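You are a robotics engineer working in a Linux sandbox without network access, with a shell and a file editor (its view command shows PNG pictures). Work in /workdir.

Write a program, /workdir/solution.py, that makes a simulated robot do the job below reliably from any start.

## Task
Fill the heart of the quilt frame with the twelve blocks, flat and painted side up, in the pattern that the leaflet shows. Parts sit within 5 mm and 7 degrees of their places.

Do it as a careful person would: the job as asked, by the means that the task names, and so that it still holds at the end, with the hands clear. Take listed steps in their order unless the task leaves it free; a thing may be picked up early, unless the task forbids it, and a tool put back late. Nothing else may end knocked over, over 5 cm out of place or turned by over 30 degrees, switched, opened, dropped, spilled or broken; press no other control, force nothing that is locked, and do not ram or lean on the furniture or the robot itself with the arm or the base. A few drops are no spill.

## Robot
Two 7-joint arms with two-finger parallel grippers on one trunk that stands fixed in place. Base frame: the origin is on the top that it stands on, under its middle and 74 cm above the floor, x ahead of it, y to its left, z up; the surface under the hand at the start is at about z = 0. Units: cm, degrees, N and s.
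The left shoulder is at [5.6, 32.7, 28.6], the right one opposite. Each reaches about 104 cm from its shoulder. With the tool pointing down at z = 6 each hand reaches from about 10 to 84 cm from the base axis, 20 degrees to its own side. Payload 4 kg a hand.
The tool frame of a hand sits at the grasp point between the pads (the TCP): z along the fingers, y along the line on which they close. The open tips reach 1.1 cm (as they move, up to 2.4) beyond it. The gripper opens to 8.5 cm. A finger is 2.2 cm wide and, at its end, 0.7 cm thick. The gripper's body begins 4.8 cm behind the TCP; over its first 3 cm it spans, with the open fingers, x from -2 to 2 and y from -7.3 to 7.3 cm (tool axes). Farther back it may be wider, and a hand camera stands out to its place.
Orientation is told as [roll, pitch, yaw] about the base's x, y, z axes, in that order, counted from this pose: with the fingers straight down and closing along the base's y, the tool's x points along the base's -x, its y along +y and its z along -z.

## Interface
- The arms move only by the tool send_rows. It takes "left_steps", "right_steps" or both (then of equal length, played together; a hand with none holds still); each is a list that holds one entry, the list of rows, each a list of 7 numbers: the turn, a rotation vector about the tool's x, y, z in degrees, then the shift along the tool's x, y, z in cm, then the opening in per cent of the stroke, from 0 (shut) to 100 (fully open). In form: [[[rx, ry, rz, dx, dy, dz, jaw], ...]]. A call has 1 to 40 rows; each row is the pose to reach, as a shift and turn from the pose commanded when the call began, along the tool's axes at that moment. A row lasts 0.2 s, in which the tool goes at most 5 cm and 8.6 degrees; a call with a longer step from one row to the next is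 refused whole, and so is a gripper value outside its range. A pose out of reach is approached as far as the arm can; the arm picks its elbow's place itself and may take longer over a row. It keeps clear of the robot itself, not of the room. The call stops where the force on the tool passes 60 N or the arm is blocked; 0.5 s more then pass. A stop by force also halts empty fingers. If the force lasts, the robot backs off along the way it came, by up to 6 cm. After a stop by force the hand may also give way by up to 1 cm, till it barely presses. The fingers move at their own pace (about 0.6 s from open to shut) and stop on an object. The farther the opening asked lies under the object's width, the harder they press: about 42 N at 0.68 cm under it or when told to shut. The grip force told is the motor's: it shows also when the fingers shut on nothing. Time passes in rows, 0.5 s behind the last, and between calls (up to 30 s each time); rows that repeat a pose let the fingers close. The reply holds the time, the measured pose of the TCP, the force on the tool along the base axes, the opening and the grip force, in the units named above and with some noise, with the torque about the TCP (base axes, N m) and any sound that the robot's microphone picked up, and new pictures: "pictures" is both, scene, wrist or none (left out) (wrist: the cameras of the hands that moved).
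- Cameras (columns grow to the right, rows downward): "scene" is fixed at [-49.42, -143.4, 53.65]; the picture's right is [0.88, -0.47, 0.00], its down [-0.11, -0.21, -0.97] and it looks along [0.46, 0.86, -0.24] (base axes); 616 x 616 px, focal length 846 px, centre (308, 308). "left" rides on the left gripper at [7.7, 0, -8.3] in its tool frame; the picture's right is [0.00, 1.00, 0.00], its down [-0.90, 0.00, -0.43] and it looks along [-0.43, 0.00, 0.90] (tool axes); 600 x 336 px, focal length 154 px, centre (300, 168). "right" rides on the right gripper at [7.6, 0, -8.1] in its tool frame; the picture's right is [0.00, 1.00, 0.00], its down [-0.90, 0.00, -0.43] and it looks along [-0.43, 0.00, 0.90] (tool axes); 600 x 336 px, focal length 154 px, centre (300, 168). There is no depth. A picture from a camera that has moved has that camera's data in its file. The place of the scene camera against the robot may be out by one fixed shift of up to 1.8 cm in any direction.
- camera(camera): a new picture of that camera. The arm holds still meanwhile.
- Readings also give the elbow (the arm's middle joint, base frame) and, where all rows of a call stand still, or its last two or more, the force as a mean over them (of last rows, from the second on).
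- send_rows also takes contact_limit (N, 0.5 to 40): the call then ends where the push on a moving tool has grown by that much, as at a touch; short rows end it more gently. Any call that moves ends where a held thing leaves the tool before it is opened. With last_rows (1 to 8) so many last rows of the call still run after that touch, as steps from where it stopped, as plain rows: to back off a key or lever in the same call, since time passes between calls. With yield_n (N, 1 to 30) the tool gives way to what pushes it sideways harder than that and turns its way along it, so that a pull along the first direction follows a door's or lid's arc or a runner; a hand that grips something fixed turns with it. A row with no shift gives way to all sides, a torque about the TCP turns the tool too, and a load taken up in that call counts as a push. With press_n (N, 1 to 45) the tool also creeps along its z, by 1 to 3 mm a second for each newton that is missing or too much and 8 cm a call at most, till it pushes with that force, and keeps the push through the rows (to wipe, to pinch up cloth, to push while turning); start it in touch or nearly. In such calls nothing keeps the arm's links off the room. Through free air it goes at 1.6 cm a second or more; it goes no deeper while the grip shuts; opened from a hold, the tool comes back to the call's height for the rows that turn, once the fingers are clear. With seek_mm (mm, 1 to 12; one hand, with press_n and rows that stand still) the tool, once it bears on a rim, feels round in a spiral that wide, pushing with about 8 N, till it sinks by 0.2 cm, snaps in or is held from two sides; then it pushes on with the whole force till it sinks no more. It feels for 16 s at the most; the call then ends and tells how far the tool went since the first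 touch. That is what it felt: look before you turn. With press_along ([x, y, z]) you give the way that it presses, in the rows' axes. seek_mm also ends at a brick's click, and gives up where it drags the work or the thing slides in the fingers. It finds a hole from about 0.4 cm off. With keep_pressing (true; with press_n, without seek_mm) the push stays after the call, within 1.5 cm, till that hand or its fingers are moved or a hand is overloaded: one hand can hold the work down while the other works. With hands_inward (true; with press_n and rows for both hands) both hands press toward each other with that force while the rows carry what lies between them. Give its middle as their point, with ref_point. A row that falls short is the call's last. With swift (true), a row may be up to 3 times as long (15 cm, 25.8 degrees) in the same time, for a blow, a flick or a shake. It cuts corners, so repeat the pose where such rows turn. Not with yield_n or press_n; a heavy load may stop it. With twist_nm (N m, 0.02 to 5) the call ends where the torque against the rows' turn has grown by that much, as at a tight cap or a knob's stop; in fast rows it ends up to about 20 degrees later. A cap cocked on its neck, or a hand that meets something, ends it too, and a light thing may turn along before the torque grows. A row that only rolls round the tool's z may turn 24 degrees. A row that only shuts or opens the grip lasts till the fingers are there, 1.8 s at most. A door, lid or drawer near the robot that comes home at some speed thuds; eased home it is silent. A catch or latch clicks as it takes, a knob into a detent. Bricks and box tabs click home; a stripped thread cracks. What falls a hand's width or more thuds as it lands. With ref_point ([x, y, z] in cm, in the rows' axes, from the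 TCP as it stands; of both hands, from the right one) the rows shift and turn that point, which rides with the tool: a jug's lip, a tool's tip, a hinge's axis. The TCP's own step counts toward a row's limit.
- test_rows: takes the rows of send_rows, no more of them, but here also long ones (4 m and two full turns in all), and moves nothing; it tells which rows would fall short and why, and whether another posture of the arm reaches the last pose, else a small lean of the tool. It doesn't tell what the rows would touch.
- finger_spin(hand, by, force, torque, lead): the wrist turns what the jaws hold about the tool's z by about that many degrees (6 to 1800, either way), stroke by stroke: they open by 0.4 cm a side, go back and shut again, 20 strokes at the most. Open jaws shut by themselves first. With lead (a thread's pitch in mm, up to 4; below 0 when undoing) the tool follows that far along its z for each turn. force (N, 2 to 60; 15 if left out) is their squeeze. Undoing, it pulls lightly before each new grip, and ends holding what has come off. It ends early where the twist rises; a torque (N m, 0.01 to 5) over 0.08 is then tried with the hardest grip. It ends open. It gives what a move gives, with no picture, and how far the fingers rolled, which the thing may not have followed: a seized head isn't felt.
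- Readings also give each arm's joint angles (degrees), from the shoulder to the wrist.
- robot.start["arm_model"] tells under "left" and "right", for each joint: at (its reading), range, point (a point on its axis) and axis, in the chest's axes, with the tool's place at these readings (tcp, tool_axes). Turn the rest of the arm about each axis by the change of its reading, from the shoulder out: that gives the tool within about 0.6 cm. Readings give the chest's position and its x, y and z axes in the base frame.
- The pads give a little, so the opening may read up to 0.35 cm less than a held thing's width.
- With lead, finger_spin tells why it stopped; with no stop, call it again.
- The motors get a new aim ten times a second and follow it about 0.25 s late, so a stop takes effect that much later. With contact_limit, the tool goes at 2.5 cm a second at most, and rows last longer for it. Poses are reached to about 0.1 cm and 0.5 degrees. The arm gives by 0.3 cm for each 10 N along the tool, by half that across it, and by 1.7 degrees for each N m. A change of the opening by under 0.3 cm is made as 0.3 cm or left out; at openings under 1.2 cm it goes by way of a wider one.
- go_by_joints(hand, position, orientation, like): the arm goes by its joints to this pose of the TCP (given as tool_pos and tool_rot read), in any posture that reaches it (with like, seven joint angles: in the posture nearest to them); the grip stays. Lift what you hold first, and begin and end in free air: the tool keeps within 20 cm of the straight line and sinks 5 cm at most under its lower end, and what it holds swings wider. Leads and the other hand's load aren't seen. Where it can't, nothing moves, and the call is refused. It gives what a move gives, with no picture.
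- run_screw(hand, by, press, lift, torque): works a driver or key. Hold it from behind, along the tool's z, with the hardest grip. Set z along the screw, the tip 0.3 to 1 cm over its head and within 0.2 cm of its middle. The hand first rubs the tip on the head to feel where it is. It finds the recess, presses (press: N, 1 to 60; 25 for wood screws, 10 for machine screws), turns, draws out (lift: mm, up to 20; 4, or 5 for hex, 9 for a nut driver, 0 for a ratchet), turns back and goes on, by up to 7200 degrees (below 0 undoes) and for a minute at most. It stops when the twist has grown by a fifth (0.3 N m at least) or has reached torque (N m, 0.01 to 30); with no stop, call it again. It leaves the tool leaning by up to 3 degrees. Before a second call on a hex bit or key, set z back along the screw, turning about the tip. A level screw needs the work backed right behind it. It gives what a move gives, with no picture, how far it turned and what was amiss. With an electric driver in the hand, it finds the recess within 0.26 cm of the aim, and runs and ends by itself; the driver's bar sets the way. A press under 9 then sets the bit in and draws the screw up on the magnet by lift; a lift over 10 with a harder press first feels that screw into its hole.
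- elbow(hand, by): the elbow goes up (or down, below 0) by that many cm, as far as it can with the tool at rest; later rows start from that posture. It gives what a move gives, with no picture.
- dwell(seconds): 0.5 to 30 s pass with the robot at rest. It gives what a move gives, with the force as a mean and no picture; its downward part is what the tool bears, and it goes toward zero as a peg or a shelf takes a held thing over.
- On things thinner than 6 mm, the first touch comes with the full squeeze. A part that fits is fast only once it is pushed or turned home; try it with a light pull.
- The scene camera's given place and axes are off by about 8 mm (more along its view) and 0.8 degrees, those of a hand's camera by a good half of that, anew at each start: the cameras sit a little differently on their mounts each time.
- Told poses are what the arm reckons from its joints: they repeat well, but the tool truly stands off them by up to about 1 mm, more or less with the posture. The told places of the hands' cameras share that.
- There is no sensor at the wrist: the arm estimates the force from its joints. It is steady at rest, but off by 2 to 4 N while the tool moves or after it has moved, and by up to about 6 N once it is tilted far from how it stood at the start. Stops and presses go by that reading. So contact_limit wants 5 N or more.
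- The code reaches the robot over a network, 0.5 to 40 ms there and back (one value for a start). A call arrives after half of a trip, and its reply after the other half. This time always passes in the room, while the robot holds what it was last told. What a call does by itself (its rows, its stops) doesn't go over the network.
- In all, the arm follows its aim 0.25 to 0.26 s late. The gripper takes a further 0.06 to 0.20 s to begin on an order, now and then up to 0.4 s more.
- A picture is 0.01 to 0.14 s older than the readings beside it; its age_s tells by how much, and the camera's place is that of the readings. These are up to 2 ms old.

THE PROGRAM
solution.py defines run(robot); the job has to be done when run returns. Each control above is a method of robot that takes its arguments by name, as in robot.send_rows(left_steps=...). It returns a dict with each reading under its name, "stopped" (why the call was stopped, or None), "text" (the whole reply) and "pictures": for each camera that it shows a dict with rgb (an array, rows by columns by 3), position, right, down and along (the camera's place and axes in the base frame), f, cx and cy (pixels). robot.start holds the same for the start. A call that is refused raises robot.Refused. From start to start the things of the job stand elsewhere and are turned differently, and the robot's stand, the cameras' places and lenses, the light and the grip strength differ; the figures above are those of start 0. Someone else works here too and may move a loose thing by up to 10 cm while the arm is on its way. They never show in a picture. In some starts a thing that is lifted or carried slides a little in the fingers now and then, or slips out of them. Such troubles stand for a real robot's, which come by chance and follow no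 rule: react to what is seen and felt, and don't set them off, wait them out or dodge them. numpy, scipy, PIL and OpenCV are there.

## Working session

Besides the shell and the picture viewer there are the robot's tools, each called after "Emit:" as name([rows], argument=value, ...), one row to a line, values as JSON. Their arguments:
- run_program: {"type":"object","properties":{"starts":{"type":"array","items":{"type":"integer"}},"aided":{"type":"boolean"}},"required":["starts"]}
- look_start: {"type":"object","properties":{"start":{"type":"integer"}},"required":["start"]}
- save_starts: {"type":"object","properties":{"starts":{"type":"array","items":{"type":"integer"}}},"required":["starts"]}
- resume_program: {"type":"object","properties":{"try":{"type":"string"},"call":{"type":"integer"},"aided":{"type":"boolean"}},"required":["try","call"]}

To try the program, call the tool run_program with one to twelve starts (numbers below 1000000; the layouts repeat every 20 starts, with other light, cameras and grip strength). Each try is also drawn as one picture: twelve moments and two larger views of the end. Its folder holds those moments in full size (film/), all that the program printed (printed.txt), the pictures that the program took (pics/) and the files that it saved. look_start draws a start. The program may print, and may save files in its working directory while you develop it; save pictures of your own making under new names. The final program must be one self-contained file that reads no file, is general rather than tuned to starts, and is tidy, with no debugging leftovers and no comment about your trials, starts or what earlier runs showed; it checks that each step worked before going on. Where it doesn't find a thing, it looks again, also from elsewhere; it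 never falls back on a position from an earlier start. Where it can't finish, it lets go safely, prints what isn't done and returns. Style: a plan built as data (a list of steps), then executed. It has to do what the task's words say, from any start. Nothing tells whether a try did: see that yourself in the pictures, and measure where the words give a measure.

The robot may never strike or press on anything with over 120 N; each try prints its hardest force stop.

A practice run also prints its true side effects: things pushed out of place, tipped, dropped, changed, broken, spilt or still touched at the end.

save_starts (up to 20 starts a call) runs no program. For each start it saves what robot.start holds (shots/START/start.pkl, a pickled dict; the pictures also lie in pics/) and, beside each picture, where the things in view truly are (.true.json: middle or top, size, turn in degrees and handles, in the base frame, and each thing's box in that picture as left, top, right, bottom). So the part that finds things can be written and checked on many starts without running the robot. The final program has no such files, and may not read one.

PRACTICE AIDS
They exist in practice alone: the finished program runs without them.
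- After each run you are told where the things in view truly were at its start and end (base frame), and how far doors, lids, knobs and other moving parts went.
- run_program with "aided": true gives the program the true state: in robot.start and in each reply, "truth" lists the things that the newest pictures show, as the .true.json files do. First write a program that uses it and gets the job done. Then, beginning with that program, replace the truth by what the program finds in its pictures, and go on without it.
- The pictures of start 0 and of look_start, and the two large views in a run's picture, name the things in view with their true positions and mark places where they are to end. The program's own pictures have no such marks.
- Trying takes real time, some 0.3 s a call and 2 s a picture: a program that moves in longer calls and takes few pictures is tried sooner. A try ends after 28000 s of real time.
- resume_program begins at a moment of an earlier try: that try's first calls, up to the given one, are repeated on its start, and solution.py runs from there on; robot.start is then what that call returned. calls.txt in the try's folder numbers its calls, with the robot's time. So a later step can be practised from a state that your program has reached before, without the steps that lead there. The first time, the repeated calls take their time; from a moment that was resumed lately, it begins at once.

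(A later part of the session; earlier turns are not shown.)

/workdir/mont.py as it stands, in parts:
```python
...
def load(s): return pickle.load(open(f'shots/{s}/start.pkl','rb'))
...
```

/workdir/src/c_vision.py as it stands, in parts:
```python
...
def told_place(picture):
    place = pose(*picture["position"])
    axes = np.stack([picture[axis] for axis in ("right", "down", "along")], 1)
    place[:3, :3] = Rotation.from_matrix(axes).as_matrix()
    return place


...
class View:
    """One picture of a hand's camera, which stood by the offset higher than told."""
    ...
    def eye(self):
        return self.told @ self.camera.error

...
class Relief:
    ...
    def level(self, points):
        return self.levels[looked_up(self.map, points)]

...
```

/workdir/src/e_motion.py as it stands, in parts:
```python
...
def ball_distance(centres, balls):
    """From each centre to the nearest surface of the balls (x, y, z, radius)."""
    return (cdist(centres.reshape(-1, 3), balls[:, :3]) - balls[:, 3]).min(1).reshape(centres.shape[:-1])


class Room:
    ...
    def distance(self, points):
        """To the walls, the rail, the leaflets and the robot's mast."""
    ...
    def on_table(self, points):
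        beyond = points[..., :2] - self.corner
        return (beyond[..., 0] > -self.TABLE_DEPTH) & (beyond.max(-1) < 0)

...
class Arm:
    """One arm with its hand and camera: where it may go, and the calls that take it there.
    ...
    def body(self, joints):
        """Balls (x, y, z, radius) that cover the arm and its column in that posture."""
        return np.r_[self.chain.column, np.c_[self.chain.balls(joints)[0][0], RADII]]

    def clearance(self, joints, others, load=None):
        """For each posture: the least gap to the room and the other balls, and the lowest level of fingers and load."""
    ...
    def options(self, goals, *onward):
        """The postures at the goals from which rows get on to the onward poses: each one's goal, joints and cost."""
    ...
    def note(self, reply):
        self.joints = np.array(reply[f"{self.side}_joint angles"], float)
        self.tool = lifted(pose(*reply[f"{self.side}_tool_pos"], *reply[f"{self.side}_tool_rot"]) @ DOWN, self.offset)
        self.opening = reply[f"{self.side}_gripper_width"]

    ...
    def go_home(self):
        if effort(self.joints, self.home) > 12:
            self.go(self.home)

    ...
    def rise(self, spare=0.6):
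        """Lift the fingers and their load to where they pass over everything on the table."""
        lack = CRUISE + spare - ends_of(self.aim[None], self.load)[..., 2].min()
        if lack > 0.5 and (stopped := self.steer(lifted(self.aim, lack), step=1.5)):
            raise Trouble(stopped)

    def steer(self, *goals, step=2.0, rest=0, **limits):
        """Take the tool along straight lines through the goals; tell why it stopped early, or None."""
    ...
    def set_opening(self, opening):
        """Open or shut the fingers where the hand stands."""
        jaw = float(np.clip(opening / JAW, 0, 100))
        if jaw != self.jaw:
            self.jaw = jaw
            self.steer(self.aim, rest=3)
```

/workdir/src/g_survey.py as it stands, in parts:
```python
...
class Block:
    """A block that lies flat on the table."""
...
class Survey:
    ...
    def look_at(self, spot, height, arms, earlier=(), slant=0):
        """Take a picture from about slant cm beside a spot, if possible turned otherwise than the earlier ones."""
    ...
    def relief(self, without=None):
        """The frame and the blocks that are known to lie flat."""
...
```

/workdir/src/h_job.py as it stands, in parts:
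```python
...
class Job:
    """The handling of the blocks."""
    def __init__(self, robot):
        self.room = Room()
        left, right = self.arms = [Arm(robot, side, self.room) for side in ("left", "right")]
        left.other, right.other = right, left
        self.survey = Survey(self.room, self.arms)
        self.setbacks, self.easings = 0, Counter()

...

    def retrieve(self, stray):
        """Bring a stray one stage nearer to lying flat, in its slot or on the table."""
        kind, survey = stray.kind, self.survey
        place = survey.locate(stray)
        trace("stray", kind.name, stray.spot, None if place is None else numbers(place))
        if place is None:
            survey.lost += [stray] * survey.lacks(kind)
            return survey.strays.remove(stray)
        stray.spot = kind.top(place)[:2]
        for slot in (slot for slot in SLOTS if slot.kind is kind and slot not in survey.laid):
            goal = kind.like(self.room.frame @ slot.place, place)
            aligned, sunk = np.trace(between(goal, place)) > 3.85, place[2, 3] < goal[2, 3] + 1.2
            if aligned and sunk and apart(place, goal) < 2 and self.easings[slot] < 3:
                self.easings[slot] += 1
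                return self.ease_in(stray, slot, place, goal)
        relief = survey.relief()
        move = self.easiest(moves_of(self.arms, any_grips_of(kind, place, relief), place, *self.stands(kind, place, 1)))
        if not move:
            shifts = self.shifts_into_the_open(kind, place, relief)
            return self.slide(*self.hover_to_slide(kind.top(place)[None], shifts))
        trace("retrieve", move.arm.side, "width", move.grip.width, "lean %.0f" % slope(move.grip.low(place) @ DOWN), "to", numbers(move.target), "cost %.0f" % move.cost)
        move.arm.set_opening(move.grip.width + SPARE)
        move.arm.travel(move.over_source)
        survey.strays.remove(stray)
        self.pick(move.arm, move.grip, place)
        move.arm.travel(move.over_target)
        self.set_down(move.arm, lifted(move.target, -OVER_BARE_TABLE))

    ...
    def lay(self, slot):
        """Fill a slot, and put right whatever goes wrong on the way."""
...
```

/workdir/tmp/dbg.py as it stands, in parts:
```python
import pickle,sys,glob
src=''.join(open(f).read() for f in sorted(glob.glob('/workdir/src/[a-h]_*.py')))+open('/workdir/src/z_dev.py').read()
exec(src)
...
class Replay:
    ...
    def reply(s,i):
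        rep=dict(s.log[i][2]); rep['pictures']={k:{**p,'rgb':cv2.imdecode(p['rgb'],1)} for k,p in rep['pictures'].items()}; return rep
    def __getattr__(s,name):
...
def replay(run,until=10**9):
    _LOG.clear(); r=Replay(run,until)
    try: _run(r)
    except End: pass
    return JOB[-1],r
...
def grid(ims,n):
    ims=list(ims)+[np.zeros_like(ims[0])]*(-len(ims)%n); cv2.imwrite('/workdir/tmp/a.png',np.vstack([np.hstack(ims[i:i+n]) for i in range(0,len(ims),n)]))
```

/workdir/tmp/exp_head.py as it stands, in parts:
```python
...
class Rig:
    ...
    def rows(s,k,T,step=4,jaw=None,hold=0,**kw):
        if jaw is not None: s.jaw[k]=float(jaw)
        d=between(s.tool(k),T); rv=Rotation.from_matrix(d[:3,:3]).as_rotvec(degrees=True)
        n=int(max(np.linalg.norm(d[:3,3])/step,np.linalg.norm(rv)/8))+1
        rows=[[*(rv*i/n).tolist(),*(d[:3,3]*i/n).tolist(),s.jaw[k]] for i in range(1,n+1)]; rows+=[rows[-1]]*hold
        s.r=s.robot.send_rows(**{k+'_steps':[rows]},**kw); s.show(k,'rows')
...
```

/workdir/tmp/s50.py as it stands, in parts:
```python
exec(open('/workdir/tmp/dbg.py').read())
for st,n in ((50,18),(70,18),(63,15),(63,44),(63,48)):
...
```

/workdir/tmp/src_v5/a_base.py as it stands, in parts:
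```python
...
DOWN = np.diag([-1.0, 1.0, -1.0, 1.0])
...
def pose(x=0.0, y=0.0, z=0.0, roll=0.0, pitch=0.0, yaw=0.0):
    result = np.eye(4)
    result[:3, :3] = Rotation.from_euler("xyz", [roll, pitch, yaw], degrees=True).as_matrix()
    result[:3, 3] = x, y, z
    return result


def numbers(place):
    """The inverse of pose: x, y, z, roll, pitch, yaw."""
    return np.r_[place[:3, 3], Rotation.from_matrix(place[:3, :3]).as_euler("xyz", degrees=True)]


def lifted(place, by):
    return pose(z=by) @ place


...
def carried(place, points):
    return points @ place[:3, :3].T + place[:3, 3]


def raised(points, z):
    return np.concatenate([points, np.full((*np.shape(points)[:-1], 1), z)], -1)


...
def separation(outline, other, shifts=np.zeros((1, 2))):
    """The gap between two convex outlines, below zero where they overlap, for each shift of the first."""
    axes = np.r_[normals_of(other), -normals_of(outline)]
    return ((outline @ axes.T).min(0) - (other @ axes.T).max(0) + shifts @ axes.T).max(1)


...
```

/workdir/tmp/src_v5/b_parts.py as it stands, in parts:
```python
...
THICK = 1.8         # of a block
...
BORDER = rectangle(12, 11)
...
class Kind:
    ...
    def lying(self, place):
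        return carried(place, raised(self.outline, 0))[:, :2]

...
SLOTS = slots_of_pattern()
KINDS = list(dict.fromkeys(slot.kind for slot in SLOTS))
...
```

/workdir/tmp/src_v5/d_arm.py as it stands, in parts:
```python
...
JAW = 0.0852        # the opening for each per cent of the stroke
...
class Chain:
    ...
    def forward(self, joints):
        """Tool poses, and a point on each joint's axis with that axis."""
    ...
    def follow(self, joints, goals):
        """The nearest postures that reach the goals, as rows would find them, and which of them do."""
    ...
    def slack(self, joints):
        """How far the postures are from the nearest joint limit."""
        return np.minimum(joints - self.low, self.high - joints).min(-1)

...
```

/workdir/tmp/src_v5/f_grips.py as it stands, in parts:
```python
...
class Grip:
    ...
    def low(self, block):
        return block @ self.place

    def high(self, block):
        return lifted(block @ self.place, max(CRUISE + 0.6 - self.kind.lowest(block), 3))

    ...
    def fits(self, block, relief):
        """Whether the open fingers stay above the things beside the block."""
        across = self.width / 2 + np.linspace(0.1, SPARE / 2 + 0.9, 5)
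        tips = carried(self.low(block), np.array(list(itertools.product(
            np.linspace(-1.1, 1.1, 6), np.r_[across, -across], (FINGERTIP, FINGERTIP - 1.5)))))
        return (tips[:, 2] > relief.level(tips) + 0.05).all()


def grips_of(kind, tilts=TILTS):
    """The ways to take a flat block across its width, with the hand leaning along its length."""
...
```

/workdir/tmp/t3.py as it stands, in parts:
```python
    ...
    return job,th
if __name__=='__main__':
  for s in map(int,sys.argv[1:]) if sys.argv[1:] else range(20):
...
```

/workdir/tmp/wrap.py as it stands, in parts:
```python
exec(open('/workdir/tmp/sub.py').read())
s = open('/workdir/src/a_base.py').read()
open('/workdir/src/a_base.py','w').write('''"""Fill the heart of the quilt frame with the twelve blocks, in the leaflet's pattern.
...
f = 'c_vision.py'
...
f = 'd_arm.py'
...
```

```bash
cd /workdir && grep -v "laid \|frame \|^\[[0-9]*\] load\|gripped\|insert\|press" runs/032_start97/trace.txt | cut -c1-220 | tail -50; grep "room" runs/032_start91/trace.txt | tail -1; grep "room" runs/032_start97/trace.txt | tail -1; ls runs/031_start97/pics | tail -30; ls runs/031_start91/pics | tail -12; ls tmp
```

```text
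[222] block teal wide slant [ 42.47 -19.04 -35.16] off [ 0.19 -0.06  0.08] agree 0.98 63 doubt [0.02 0.01 0.14]
[225] STOPPED send_rows stopped in row 13 (right hand): the force on the tool changed by as much as was asked; the commanded pose now lies on the row's line, as far along as the tool g
[225] gauge right -0.01 lean 0 [ 42.49 -19.07]
[228] block teal wide slant [ 42.46 -19.03 -35.22] off [-0.01  0.   -0.06] agree 0.98 63 doubt [0.02 0.01 0.15]
[243] STOPPED send_rows stopped in row 15 (right hand): the force on the tool changed by as much as was asked; the commanded pose now lies on the row's line, as far along as the tool g
[246] fetch teal wide slant left lean 0 cost 53 [-18.  26.  -0. 120.  -0.  34.  95.] [ 14.  22.  -0. 129.  -0.  29.  22.]
[251] block teal wide slant [ 40.2   43.95 -77.03] off [-0.09 -0.02  0.1 ] agree 0.98 64 doubt [0.02 0.01 0.15]
[254] STOPPED send_rows stopped in row 13 (left hand): the force on the tool changed by as much as was asked; the commanded pose now lies on the row's line, as far along as the tool go
[254] gauge left 0.00 lean 0 [40.23 43.97]
[257] block teal wide slant [ 40.21  43.94 -77.03] off [0.02 0.01 0.01] agree 0.98 63 doubt [0.02 0.01 0.15]
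[272] STOPPED send_rows stopped in row 14 (left hand): the force on the tool changed by as much as was asked; the commanded pose now lies on the row's line, as far along as the tool go
[275] fetch red short wedge left lean 10 cost 96 [-47.  22.   0. 130. -10.  37. 153.] [  2.  33. -27. 112.   7.  40.  95.]
[278] block red short wedge [ 26.23  49.92 -98.41] off [-0.03 -0.18 -0.44] agree 0.98 51 doubt [0.01 0.01 0.25]
[281] STOPPED send_rows stopped in row 12 (left hand): the force on the tool changed by as much as was asked; the commanded pose now lies on the row's line, as far along as the tool go
[281] gauge left -0.02 lean 10 [25.85 48.46]
[284] block red short wedge [ 26.23  49.95 -98.34] off [-0.02 -0.    0.08] agree 0.98 51 doubt [0.01 0.01 0.25]
[299] STOPPED send_rows stopped in row 13 (left hand): the force on the tool changed by as much as was asked; the commanded pose now lies on the row's line, as far along as the tool go
[302] fetch red short wedge left lean 0 cost 78 [74. 43. -0. 84.  0. 53. -2.] [  34.   25.   34.  128.  -25.   34. -125.]
[304] block red short wedge [ 20.15 -18.79 107.73] off [0.25 0.07 0.08] agree 0.98 52 doubt [0.02 0.01 0.23]
[307] STOPPED send_rows stopped in row 14 (left hand): the force on the tool changed by as much as was asked; the commanded pose now lies on the row's line, as far along as the tool go
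[307] gauge left 0.01 lean 0 [ 20.61 -19.56]
[310] block red short wedge [ 20.15 -18.78 107.7 ] off [ 0.01  0.   -0.03] agree 0.98 52 doubt [0.02 0.01 0.24]
[325] STOPPED send_rows stopped in row 12 (left hand): the force on the tool changed by as much as was asked; the commanded pose now lies on the row's line, as far along as the tool go
[331] slide left [ 7.95 43.48  1.81] [ 2.36  0.1  -0.  ] [12.12  7.    0.  ] lean 40 [   1.   41.   48.  137.  -11.   49. -136.]
[333] STOPPED send_rows stopped in row 12 (left hand): the force on the tool changed by as much as was asked; the commanded pose now lies on the row's line, as far along as the tool go
[336] slid [12.07  6.98 -0.29]
[344] POSTURE OFF [ 4.96 -0.33  5.6   0.24 -1.27 -0.01  1.7 ]
[345] stray pink slim slant [20.07 50.48] None
[346] slide left [ 8.96 43.88  1.81] [0. 0. 0.] [13.52  3.62  0.  ] lean 40 [ -16.   35.   26.  138.    4.   46. -156.]
[348] STOPPED send_rows stopped in row 12 (left hand): the force on the tool changed by as much as was asked; the commanded pose now lies on the row's line, as far along as the tool go
[351] slid [13.45  3.65 -0.32]
[358] stray pink slim slant [22.48 47.5 ] None
[358] fetch pink slim slant left lean 30 cost 350 [-50.  38. -53. 136.  47.  62. 164.] [  3.  46. -44. 108.   0.  40.  98.]
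[361] block pink slim slant [ 18.6   45.62 -26.74] off [ 0.05  0.05 -0.02] agree 0.98 44 doubt [0.02 0.01 0.25]
[364] STOPPED send_rows stopped in row 13 (left hand): the force on the tool changed by as much as was asked; the commanded pose now lies on the row's line, as far along as the tool go
[364] gauge left -0.00 lean 30 [18.8  45.53]
[367] block pink slim slant [ 18.58  45.59 -26.78] off [-0.01 -0.03 -0.04] agree 0.98 44 doubt [0.02 0.01 0.25]
[374] set down pink slim slant [31.62 -0.39  1.83 -0.17 -0.1  44.9 ]
[377] fetch pink slim slant left lean 0 cost 47 [ 34.  35. -26. 108.  22.  42.  62.] [ 23.  28.  -0. 117.   0.  36.  58.]
[380] block pink slim slant [31.54 -0.37 44.85] off [-0.04  0.07 -0.05] agree 0.98 43 doubt [0.02 0.01 0.27]
[383] STOPPED send_rows stopped in row 12 (left hand): the force on the tool changed by as much as was asked; the commanded pose now lies on the row's line, as far along as the tool go
[383] gauge left -0.01 lean 0 [31.54 -0.32]
[386] block pink slim slant [31.48 -0.38 44.74] off [-0.05  0.03 -0.12] agree 0.98 43 doubt [0.02 0.01 0.27]
[401] STOPPED send_rows stopped in row 12 (left hand): the force on the tool changed by as much as was asked; the commanded pose now lies on the row's line, as far along as the tool go
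[404] fetch pink slim slant right lean 0 cost 70 [ 80.  35.  -0. 101.   0.  44.  37.] [60. 61. -0. 45.  0. 74. 39.]
[409] block pink slim slant [ 13.65  12.16 117.18] off [-0.15 -0.15 -0.29] agree 0.95 43 doubt [0.02 0.01 0.29]
[412] STOPPED send_rows stopped in row 12 (right hand): the force on the tool changed by as much as was asked; the commanded pose now lies on the row's line, as far along as the tool g
[412] gauge right 0.00 lean 0 [13.72 12.2 ]
[415] block pink slim slant [ 13.65  12.16 117.25] off [-0.    0.01  0.07] agree 0.93 42 doubt [0.02 0.01 0.29]
[430] STOPPED send_rows stopped in row 14 (right hand): the force on the tool changed by as much as was asked; the commanded pose now lies on the row's line, as far along as the tool g
[14] room [74.6 49.8] [array([54. ,  5.6,  0. ]), array([ 54. , -72.4,   0. ])] [ 36.49   4.66 -88.66] 0
[15] room [69.4 64.6] [array([48.8, 20.4,  0. ]), array([ 48.8, -58.4,   0. ])] [ 33.02  20.35 -81.06] 0
372_left.json
372_left.png
382_left.json
382_left.png
386_right.json
386_right.png
399_left.json
399_left.png
402_left.json
402_left.png
407_left.json
407_left.png
420_left.json
420_left.png
427_left.json
427_left.png
434_left.json
434_left.png
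447_left.json
447_left.png
450_left.json
450_left.png
453_left.json
453_left.png
467_left.json
467_left.png
473_left.json
473_left.png
476_left.json
476_left.png
141_right.json
141_right.png
154_right.json
154_right.png
160_left.json
160_left.png
166_left.json
166_left.png
169_left.json
169_left.png
174_right.json
174_right.png
a.png
b.png
ba.pkl
ba.py
bias.py
bias2.py
bias3.py
blk.py
c52.py
calls.py
col.py
collect.py
dbg.py
ed1.py
ed2.py
ed3.py
ends21.txt
ends22.txt
ends29.txt
equiv.py
ev.py
ev.sh
ev2.sh
exp.py
exp_deep.py
exp_drag.py
exp_head.py
exp_slip.py
final_021.py
final_022.py
final_031.py
final_before_wrap.py
fits_12_11.pkl
fits_12_9.pkl
fits_9_0.pkl
fits_9_3.pkl
fits_9_4.pkl
home.py
hyst.py
inject.py
kin.py
kin_old.py
lay.py
lint.py
load1.pkl
load2.pkl
m0.png
m1.png
m2.png
m3.png
measure.py
measure2.py
mk_inject.sh
o1.txt
o2.txt
press.py
q.py
q2.py
r1.py
ref.py
room.py
room2.py
s50.py
src_v1
src_v2
src_v3
src_v4
src_v5
sub.py
t1.py
t2.py
t3.py
t4.py
t5.py
t6.py
t7.py
tr.sh
tri.py
wrap.py
x.pkl
```

```bash
cd /workdir && export OMP_NUM_THREADS=1 OPENBLAS_NUM_THREADS=1 && cat runs/031_start97/pics/476_left.json; cat > tmp/f97.py <<'E'
exec(open('/workdir/tmp/dbg.py').read())
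import json,os
d='/workdir/runs/031_start97/pics/'
names=sorted(f[:-4] for f in os.listdir(d) if f.endswith('.png'))
print(names[-22:])
ims=[]
for n in names[-16:]:
    j=json.load(open(d+n+'.json')); im=cv2.imread(d+n+'.png')
    cv2.putText(im,n+' '+str(np.round(j['position'])),(5,20),0,0.6,(0,255,255),2); ims.append(im)
grid(ims,3)
E
python3 -B tmp/f97.py
```

```text
{"position": [-5.78, 56.28, 21.25], "right": [0.7073, -0.7069, 0.0048], "down": [-0.639, -0.6363, 0.4322], "along": [-0.3025, -0.3088, -0.9018], "f": 154.1, "cx": 300.0, "cy": 168.0, "age_s": 0.09}['326_left', '329_left', '335_left', '341_left', '354_left', '368_left', '370_left', '372_left', '382_left', '386_right', '399_left', '402_left', '407_left', '420_left', '427_left', '434_left', '447_left', '450_left', '453_left', '467_left', '473_left', '476_left']
```

View /workdir/tmp/a.png

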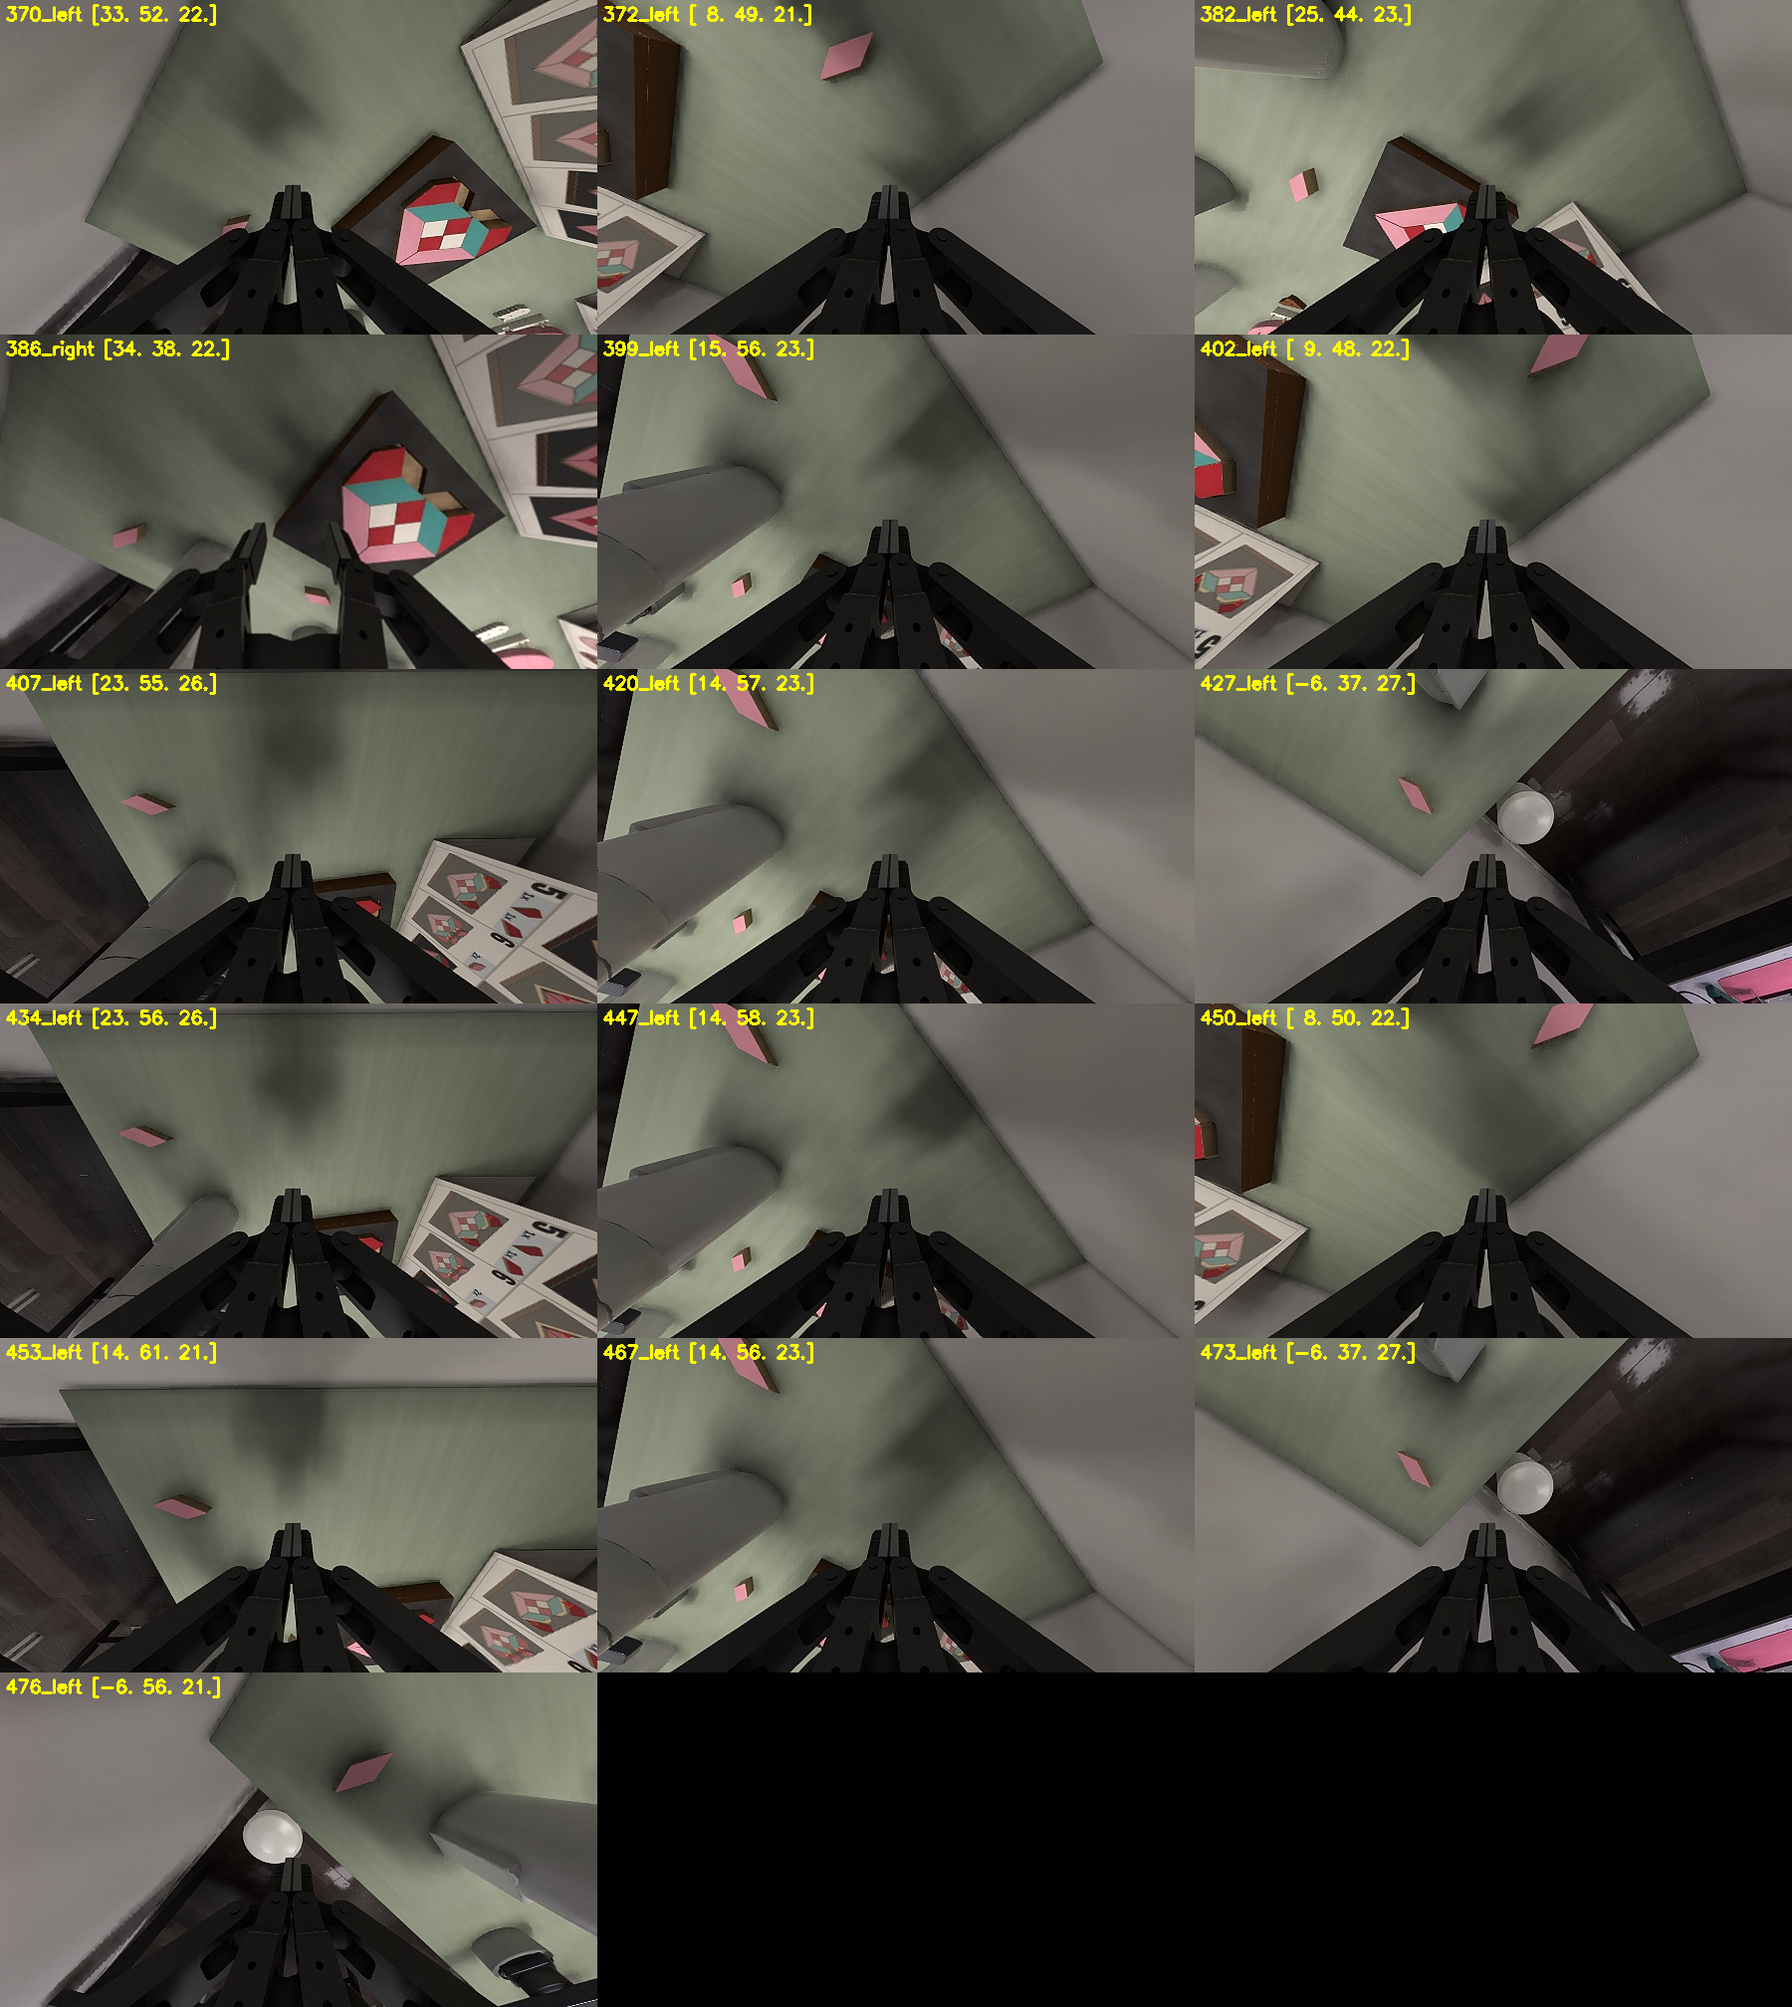

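```bash
cd /workdir && nproc && free -g | head -2 && cp -r src tmp/src_v6 && export OMP_NUM_THREADS=1 OPENBLAS_NUM_THREADS=1 && cat > tmp/states.py <<'E'
exec(open('/workdir/tmp/dbg.py').read())
import os,re
from multiprocessing import Pool
class Done(BaseException): pass
def stop(s,slot): raise End
Job.lay=stop
def one(d):
    run,start=map(int,re.match(r'(\d+)_start(\d+)',d).groups())
    job,r=replay((run,start))
    s=job.survey
    return start%20,dict(start={k:v for k,v in r.start.items() if k!='pictures'},pictures=r.start['pictures'],corner=job.room.corner,leaflets=job.room.leaflets,frame=job.room.frame,
        homes=[a.home for a in job.arms],joints=[a.joints for a in job.arms],loose=[(KINDS.index(b.kind),b.place) for b in s.loose],clear=s.clear,src=(run,start))
ds={}
for d in sorted(os.listdir('/workdir/runs')):
    if d[:3] in('028','029','030','032'): ds[int(d.split('start')[1])%20]=d
with Pool(os.cpu_count()) as p: out=dict(p.map(one,list(ds.values())))
pickle.dump(out,open('/workdir/tmp/states.pkl','wb'))
for k in sorted(out):
    o=out[k]; print(k,o['src'],o['corner'],numbers(o['frame'])[[0,1,5]].round(),len(o['loose']),[h.round() for h in o['homes']])
E
time python3 -B tmp/states.py
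```

```text
2
               total        used        free      shared  buff/cache   available
Mem:               3           0           3           0           0           3
0 (30, 80) [75.  49.8] [ 37.   3. -88.] 12 [array([-81., -21., -34., 124., -12.,  74., 106.]), array([-28.,  12.,   0.,  98.,  -0.,  70., 135.])]
1 (30, 81) [75.  49.8] [40.  3. 92.] 12 [array([-107.,  -15.,  -70.,  114.,  -15.,   72.,   62.]), array([-28.,  12.,   0.,  98.,  -0.,  70., 135.])]
2 (30, 82) [74.6 49.4] [25.  2. 79.] 12 [array([-81., -21., -34., 124., -12.,  74.,  92.]), array([-28.,  12.,   0.,  98.,  -0.,  70., 135.])]
3 (30, 83) [75.  49.8] [  35.    6. -100.] 12 [array([-81., -21., -34., 124., -12.,  74., 108.]), array([-28.,  12.,   0.,  98.,  -0.,  70., 130.])]
4 (30, 84) [75.  49.8] [ 39.   7. -90.] 12 [array([-107.,  -15.,  -70.,  114.,  -15.,   72.,   67.]), array([-28.,  12.,   0.,  98.,  -0.,  70., 134.])]
5 (30, 85) [69.4 74.6] [ 28.  30. -92.] 12 [array([-28.,  12.,   0.,  98.,  -0.,  70.,  25.]), array([ 16., -18.,  44.,  96.,  13.,  97., 131.])]
6 (30, 86) [74.6 49.4] [ 33.  10. -86.] 12 [array([-148.,  -22., -127.,   65.,  -18.,  101.,   64.]), array([-28.,  12.,   0.,  98.,  -0.,  70., 134.])]
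7 (30, 87) [74.6 89.4] [  16.   56. -177.] 12 [array([-48.,  11.,   0.,  99.,  -0.,  70.,  56.]), array([-28.,  12.,   0.,  98.,  -0.,  70., 131.])]
8 (30, 88) [74.6 59.4] [ 31.  14. -98.] 12 [array([-11.,  19.,   0.,  88.,  -0.,  73.,  43.]), array([-28.,  12.,   0.,  98.,  -0.,  70., 129.])]
9 (29, 69) [74.6 49.8] [ 38.   4. -87.] 12 [array([-107.,  -15.,  -70.,  114.,  -15.,   72.,   61.]), array([-28.,  12.,   0.,  98.,  -0.,  70., 132.])]
10 (28, 70) [64.6 54.6] [ 20.  10. -87.] 13 [array([-27., -18.,   0., 100.,   0.,  98.,  95.]), array([-36.,   2.,   0., 110.,  -0.,  68., 133.])]
11 (32, 91) [74.6 49.8] [ 36.   5. -89.] 12 [array([-81., -21., -34., 124., -12.,  74., 108.]), array([-28.,  12.,   0.,  98.,  -0.,  70., 131.])]
12 (29, 72) [74.6 49.8] [ 34.   7. -86.] 12 [array([-81., -21., -34., 124., -12.,  74., 109.]), array([-28.,  12.,   0.,  98.,  -0.,  70., 133.])]
13 (29, 73) [75.  49.8] [ 36.   3. -84.] 12 [array([-81., -21., -34., 124., -12.,  74., 106.]), array([-28.,  12.,   0.,  98.,  -0.,  70., 134.])]
14 (29, 74) [74.6 79.4] [ 36.  35. -83.] 12 [array([-11.,  19.,   0.,  88.,  -0.,  73.,  37.]), array([-23.,  23.,   0.,  83.,  -0.,  75., 128.])]
15 (29, 75) [74.2 59.8] [  34.   14. -107.] 12 [array([-11.,  19.,   0.,  88.,  -0.,  73.,  46.]), array([-23.,  23.,   0.,  83.,  -0.,  74., 132.])]
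16 (29, 76) [74.6 49.4] [ 37.   5. -82.] 12 [array([-81., -21., -34., 124., -12.,  74., 110.]), array([-28.,  12.,   0.,  98.,  -0.,  70., 136.])]
17 (32, 97) [69.4 64.6] [ 33.  20. -81.] 12 [array([-11.,  19.,   0.,  88.,  -0.,  73.,  55.]), array([-28.,  12.,   0.,  98.,  -0.,  70., 132.])]
18 (30, 78) [74.2 49.4] [ 37.   5. -99.] 12 [array([-148.,  -22., -127.,   65.,  -18.,  101.,   61.]), array([-28.,  12.,   0.,  98.,  -0.,  70., 130.])]
19 (30, 79) [69.8 54.6] [ 31.  10. -83.] 12 [array([-27., -18.,   0., 100.,   0.,  98., 112.]), array([-23.,  23.,   0.,  83.,  -0.,  74., 127.])]
real	2m5.226s
user	3m43.336s
sys	0m4.944s
```

```bash
cd /workdir && cat > tmp/ksim.py <<'E'
# kinematic check of the planning: one block put somewhere, is it brought to its slot?
import pickle,sys,glob,os,time,io,contextlib
SRC=os.environ.get('SRC','/workdir/src')
exec(''.join(open(f).read() for f in sorted(glob.glob(SRC+'/[a-h]_*.py'))))
np.set_printoptions(precision=1,suppress=True,linewidth=200)
ST=pickle.load(open('/workdir/tmp/states.pkl','rb'))
NOTES=[]
def trace(*a):
    if str(a[0]).split()[0] in('slide','fetch','set','retrieve','room','sweep','back','make'): 
        NOTES.append(' '.join(map(str,a)))
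        if globals().get('ECHO'): print(NOTES[-1])
class Fake:
    class Refused(Exception): pass
    def __init__(s,st): s.start={**st['start'],'pictures':st['pictures']}; s.worst=9; s.calls=0; s.short=0
    def reply(s,arm,j):
        n=numbers(arm.chain.forward(j)[0][0]@DOWN); s.calls+=1
        return {f'{arm.side}_joint angles':j,f'{arm.side}_tool_pos':n[:3],f'{arm.side}_tool_rot':n[3:],f'{arm.side}_gripper_width':arm.load.width if arm.load else arm.jaw*JAW,'stopped':None}
    def check(s,arm,js): s.worst=min(s.worst,arm.clearance(js,arm.other.body(arm.other.joints))[0].min())
    def go_by_joints(s,hand,like,**k):
        arm=s.arms[hand]; s.check(arm,np.linspace(arm.joints,like,12)); return s.reply(arm,np.array(like))
    def send_rows(s,left_steps=None,right_steps=None,**k):
        arm=s.arms['left' if left_steps else 'right']; j=arm.joints; rows=(left_steps or right_steps)[0]; js=[]
        for row in rows[::-3][::-1]:
            m=np.eye(4); m[:3,:3]=Rotation.from_rotvec(row[:3],degrees=True).as_matrix(); m[:3,3]=row[3:6]
            j2,ok=arm.chain.follow(j,arm.aim@m)
            if not ok[0] or arm.chain.slack(j2)[0]<0: s.short+=1
            else: j=j2[0]
            js.append(j)
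        s.check(arm,np.array(js)); return s.reply(arm,j)
class V: pass
View.sort_colours=lambda s:None
def look(arm): v=V(); v.tool=arm.tool; return v
Arm.look=look
def make(k):
    st=ST[k]; r=Fake(st); job=Job(r); r.arms={a.side:a for a in job.arms}
    room=job.room; room.corner,room.leaflets,room.frame,room.doubt=st['corner'],st['leaflets'],st['frame'],0.2
    for a,h in zip(job.arms,st['homes']):
        a.home=h; a.note(r.reply(a,h)); a.aim=a.tool
    job.survey.clear=st['clear'].copy(); job.survey.loose=[Block(KINDS[i],p) for i,p in st['loose']]
    return job,r
def free(job,kind,place,others):
    pts=carried(place,kind.skin); out=kind.lying(place)
    cols=np.concatenate([a.chain.column for a in job.arms])
    if job.room.distance(pts).min()<0.8 or ball_distance(pts,cols).min()<0.3 or not job.room.on_table(pts).all(): return False
    return all(separation(out,o)[0]>0.8 for o in [b.kind.lying(b.place) for b in others]+[carried(job.room.frame,raised(BORDER,0))[:,:2]])
def attempt(k,ki,place,others,seed=0):
    job,r=make(k); sv=job.survey; kind=KINDS[ki]; rng=np.random.default_rng(seed); NOTES.clear()
    truth=[place]; sv.loose=[Block(KINDS[i],p) for i,p in others]+[Block(kind,place)]
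    slot=[s for s in SLOTS if s.kind is kind][seed%2]; n=Counter()
    sv.look_again=lambda arm,b:b
    job.gauge=lambda arm,b:0
    def locate(stray):
        views=[]
        for h in (15,14): views.append(sv.look_at(stray.spot,h,sv.arms,views,slant=8))
        sv.loose.append(Block(kind,truth[0]))
    sv.locate=locate
    def press(arm,touch): arm.set_opening(0); arm.steer(lifted(touch,1)); arm.steer(touch); return 0
    job.press=press
    def slide(arm,touch,shift,*a):
        Job.slide(job,arm,touch,shift,*a); n['slides']+=1; truth[0]=pose(*shift[:3,3]*rng.choice([1,1,.9,.7,.3]))@truth[0]
    job.slide=slide
    def pick(arm,grip,place):
        arm.steer(grip.low(place)); arm.load=Grip(kind,grip.place,grip.width,grip.cost); arm.rise(); n['picks']+=1
    job.pick=pick
    def set_down(arm,t):
        Job.set_down(job,arm,t); truth[0]=level(t,THICK)
    job.set_down=set_down
    def insert(arm,s): arm.load=None; sv.laid[s]=s.place
    job.insert=insert
    sv.laid={}; g=globals(); keep=g['SLOTS']; g['SLOTS']=[slot]; t=time.process_time(); out=io.StringIO()
    if hasattr(job,'hooks'): job.hooks(locals())
    try:
        with contextlib.redirect_stdout(sys.stdout if g.get('ECHO') else out):
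            job.lay(slot)
            for a in job.arms: a.go_home()
        res='ok'
    except Trouble as e: res=str(e)
    finally: g['SLOTS']=keep
    return dict(k=k,ki=ki,place=place,others=others,seed=seed,res=res,slides=n['slides'],picks=n['picks'],cpu=time.process_time()-t,worst=r.worst,short=r.short,notes=list(NOTES),setbacks=out.getvalue().count('Setback'),end=truth[0])
def sample(seed):
    rng=np.random.default_rng(seed); k=seed%20; job,r=make(k); L=ST[k]['loose']
    for _ in range(3000):
        i=rng.integers(len(L)); ki,p=L[i]; kind=KINDS[ki]
        a=rng.uniform(0,2*np.pi); d=rng.uniform(3,10); x,y,_,_,_,yaw=numbers(p)
        place=pose(x+d*np.cos(a),y+d*np.sin(a),THICK,yaw=yaw+rng.uniform(-30,30))
        others=[e for e in L if e[0]>ki]
        if not free(job,kind,place,[Block(KINDS[j],q) for j,q in others]): continue
        job.survey.loose=[Block(KINDS[j],q) for j,q in others]
        grips=[g for g in grips_of(kind,(0,20,-20)) if g.fits(place,job.survey.relief())]
        easy=any(len(a.options([g.high(place) for g in grips],[g.low(place) for g in grips])[0]) for a in job.arms)
        if not easy: return k,ki,place,others,seed,_
def line(o):
    return '%d L%d %s %s -> %s: %s slides %d picks %d setb %d worst %.1f short %d cpu %.0f'%(o['seed'],o['k'],KINDS[o['ki']].name,numbers(o['place'])[[0,1,5]],numbers(o['end'])[[0,1]],o['res'],o['slides'],o['picks'],o['setbacks'],o['worst'],o['short'],o['cpu'])
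def go(c): return attempt(*c[:5])
if __name__=='__main__':
    from multiprocessing import Pool
    with Pool(2) as p:
        if sys.argv[1]=='sample':
            cs=p.map(sample,range(int(sys.argv[2]))); cs=[c for c in cs if c]; pickle.dump(cs,open('/workdir/tmp/cases.pkl','wb')); print(len(cs),np.mean([c[5]+1 for c in cs]))
        else:
            cs=pickle.load(open('/workdir/tmp/'+os.environ.get('CASES','cases.pkl'),'rb'))[int(sys.argv[2]):int(sys.argv[3])]; os_=[]
            for o in p.imap(go,cs):
                os_.append(o)
                if o['res']!='ok' or o['slides']>3 or o['worst']<-0.3: print(line(o),flush=True)
            pickle.dump(os_,open('/workdir/tmp/'+sys.argv[1]+'.pkl','wb'))
            print('ok',sum(o['res']=='ok' for o in os_),'of',len(os_),'slides',np.bincount([o['slides'] for o in os_]),'cpu',np.mean([o['cpu'] for o in os_]))
E
export OMP_NUM_THREADS=1 OPENBLAS_NUM_THREADS=1; time python3 -B tmp/ksim.py sample 200
```

```text
200 0.999976702953433
real	0m41.478s
user	1m14.761s
sys	0m0.990s
```

```bash
cd /workdir && export OMP_NUM_THREADS=1 OPENBLAS_NUM_THREADS=1; time SRC=/workdir/tmp/src_v6 timeout 560 python3 -B tmp/ksim.py base 0 100
```

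```text
multiprocessing.pool.RemoteTraceback: 
"""
Traceback (most recent call last):
  File "/workdir/tmp/ksim.py", line 94, in go
    def go(c): return attempt(*c[:5])
                      ~~~~~~~^^^^^^^^
  File "/workdir/tmp/ksim.py", line 49, in attempt
    slot=[s for s in SLOTS if s.kind is kind][seed%2]; n=Counter()
         ~~~~~~~~~~~~~~~~~~~~~~~~~~~~~~~~~~~~^^^^^^^^
IndexError: list index out of range
"""

The above exception was the direct cause of the following exception:

Traceback (most recent call last):
  File "/workdir/tmp/ksim.py", line 102, in <module>
    for o in p.imap(go,cs):
             ~~~~~~^^^^^^^
IndexError: list index out of range

real	0m8.914s
user	0m16.800s
sys	0m0.506s
```

```bash
cd /workdir && sed -i 's/if s.kind is kind\]\[seed%2\]/if s.kind is kind][-(seed%2)]/' tmp/ksim.py && export OMP_NUM_THREADS=1 OPENBLAS_NUM_THREADS=1; time SRC=/workdir/tmp/src_v6 timeout 570 python3 -B tmp/ksim.py base 0 100
```

```text
50 L10 pink slim slant [ -4.   51.8 141.4] -> [-4.  51.8]: no hand gets at the block slides 0 picks 0 setb 8 worst 9.0 short 0 cpu 21
ok 99 of 100 slides [52 47  1] cpu 5.890056806160001
real	4m59.709s
user	9m40.314s
sys	0m12.460s
```

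```bash
cd /workdir && export OMP_NUM_THREADS=1 OPENBLAS_NUM_THREADS=1; cat > tmp/k1.py <<'E'
__name__='x'
exec(open('/workdir/tmp/ksim.py').read())
ECHO=1
print([(i,k.name) for i,k in enumerate(KINDS)])
ws=[i for i,k in enumerate(KINDS) if k.name=='white square'][0]
for yaw in(-95,):
    print(line(attempt(11,ws,pose(9.5,41.3,THICK,yaw=yaw),[e for e in ST[11]['loose'] if e[0]>ws or (e[0]==1 and e[1][1,3]>0)],1)))
for x,y in((7.95,43.5),(9,44.5),(3,49),(-0.9,49.7)):
    print(line(attempt(17,len(KINDS)-1,pose(x,y,THICK,yaw=-29),[],0)))
E
time SRC=/workdir/tmp/src_v6 python3 -B tmp/k1.py
```

```text
Still running in the background as job /tmp/bash_jobs.1000/36e2233fcc09 (pid 11520).
```

```bash
cat /tmp/bash_jobs.1000/36e2233fcc09/stdout | cut -c1-200 | head -60; top -bn1 | head -12
```

```text
top - 20:37:19 up 17:03,  0 users,  load average: 1.07, 1.08, 1.00
Tasks: 83 total, 2 running, 81 sleep, 0 d-sleep, 0 stopped, 0 zombie
%Cpu(s): 50.0 us,  0.0 sy,  0.0 ni, 50.0 id,  0.0 wa,  0.0 hi,  0.0 si,  0.0 st 
MiB Mem :   3984.7 total,   3347.4 free,    506.1 used,    373.1 buff/cache     
MiB Swap:      0.0 total,      0.0 free,      0.0 used.   3478.6 avail Mem 

  PID USER      PR  NI    VIRT    RES    SHR S  %CPU  %MEM     TIME+ COMMAND
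11523 agent     20   0  523052 219676  48268 R 100.0   5.4   9:48.01 python3.13
    1 root      10 -10   67912  14836  10192 S   0.0   0.4   3:11.96 process_a+
    2 root      20   0       0      0      0 S   0.0   0.0   0:00.01 kthreadd
    3 root      20   0       0      0      0 S   0.0   0.0   0:00.00 pool_work+
    4 root       0 -20       0      0      0 I   0.0   0.0   0:00.00 kworker/R+
```

```bash
kill -- -$(cat /tmp/bash_jobs.1000/36e2233fcc09/pid); cd /workdir && export OMP_NUM_THREADS=1 OPENBLAS_NUM_THREADS=1; SRC=/workdir/tmp/src_v6 timeout 200 python3 -u -B tmp/k1.py | cut -c1-220
```

```text
[(0, 'pink long wedge'), (1, 'red square'), (2, 'white square'), (3, 'teal wide slant'), (4, 'teal wide slant'), (5, 'red short wedge'), (6, 'red short wedge'), (7, 'pink slim slant'), (8, 'pink slim slant')]
Setback: no hand gets at the block.
Setback: no hand gets at the block.
Setback: no hand gets at the block.
Setback: no hand gets at the block.
Setback: no hand gets at the block.
Setback: no hand gets at the block.
Setback: no hand gets at the block.
Setback: no hand gets at the block.
1 L11 white square [  9.5  41.3 -95. ] -> [ 9.5 41.3]: no hand gets at the block slides 0 picks 0 setb 0 worst 9.0 short 0 cpu 18
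slide left [ 8.  43.5  1.8] [0. 0. 0.] [13.5 -3.6  0. ] lean 40 [ -23.   42.   48.  135.  -15.   54. -139.]
slide left [12.  42.4  1.8] [0. 0. 0.] [12.1 -7.   0. ] lean 40 [ -16.   42.   47.  132.  -19.   59. -143.]
fetch pink slim slant right lean 10 cost 69 [ 74.  69.  -0.  27. -10.  81.  78.] [57. 55. -0. 60. -8. 58. 46.]
0 L17 pink slim slant [  8.   43.5 -29. ] -> [20.5 37.5]: ok slides 2 picks 1 setb 0 worst 1.7 short 0 cpu 7
slide left [ 9.  44.5  1.8] [0. 0. 0.] [12.1 -7.   0. ] lean 40 [ -13.   42.   48.  135.  -12.   52. -137.]
slide left [12.6 42.4  1.8] [0. 0. 0.] [12.1 -7.   0. ] lean 40 [ -16.   42.   47.  132.  -20.   60. -144.]
fetch pink slim slant right lean 10 cost 65 [ 74.  70.  -0.  26. -10.  82.  79.] [57. 55. -0. 60. -8. 58. 46.]
0 L17 pink slim slant [  9.   44.5 -29. ] -> [21.1 37.5]: ok slides 2 picks 1 setb 0 worst 1.7 short 0 cpu 7
slide left [ 3.  49.   1.8] [0. 0. 0.] [-4.  0.  0.] lean 55 [  -8.   60.   55.  132.  -10.   51. -123.]
slide left [ 1.8 49.   1.8] [0. 0. 0.] [-3.9  1.   0. ] lean 55 [  -9.   60.   55.  133.   -9.   48. -122.]
slide left [-0.9 49.7  1.8] [0. 0. 0.] [-1.1  1.1  0. ] lean 55 [ -2.  91.  89. 136. -41.  64. -70.]
slide left [-1.9 50.7  1.8] [0. 0. 0.] [ 0.4 -1.4  0. ] lean 55 [-10.  69.  68. 135. -21.  45. -99.]
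```

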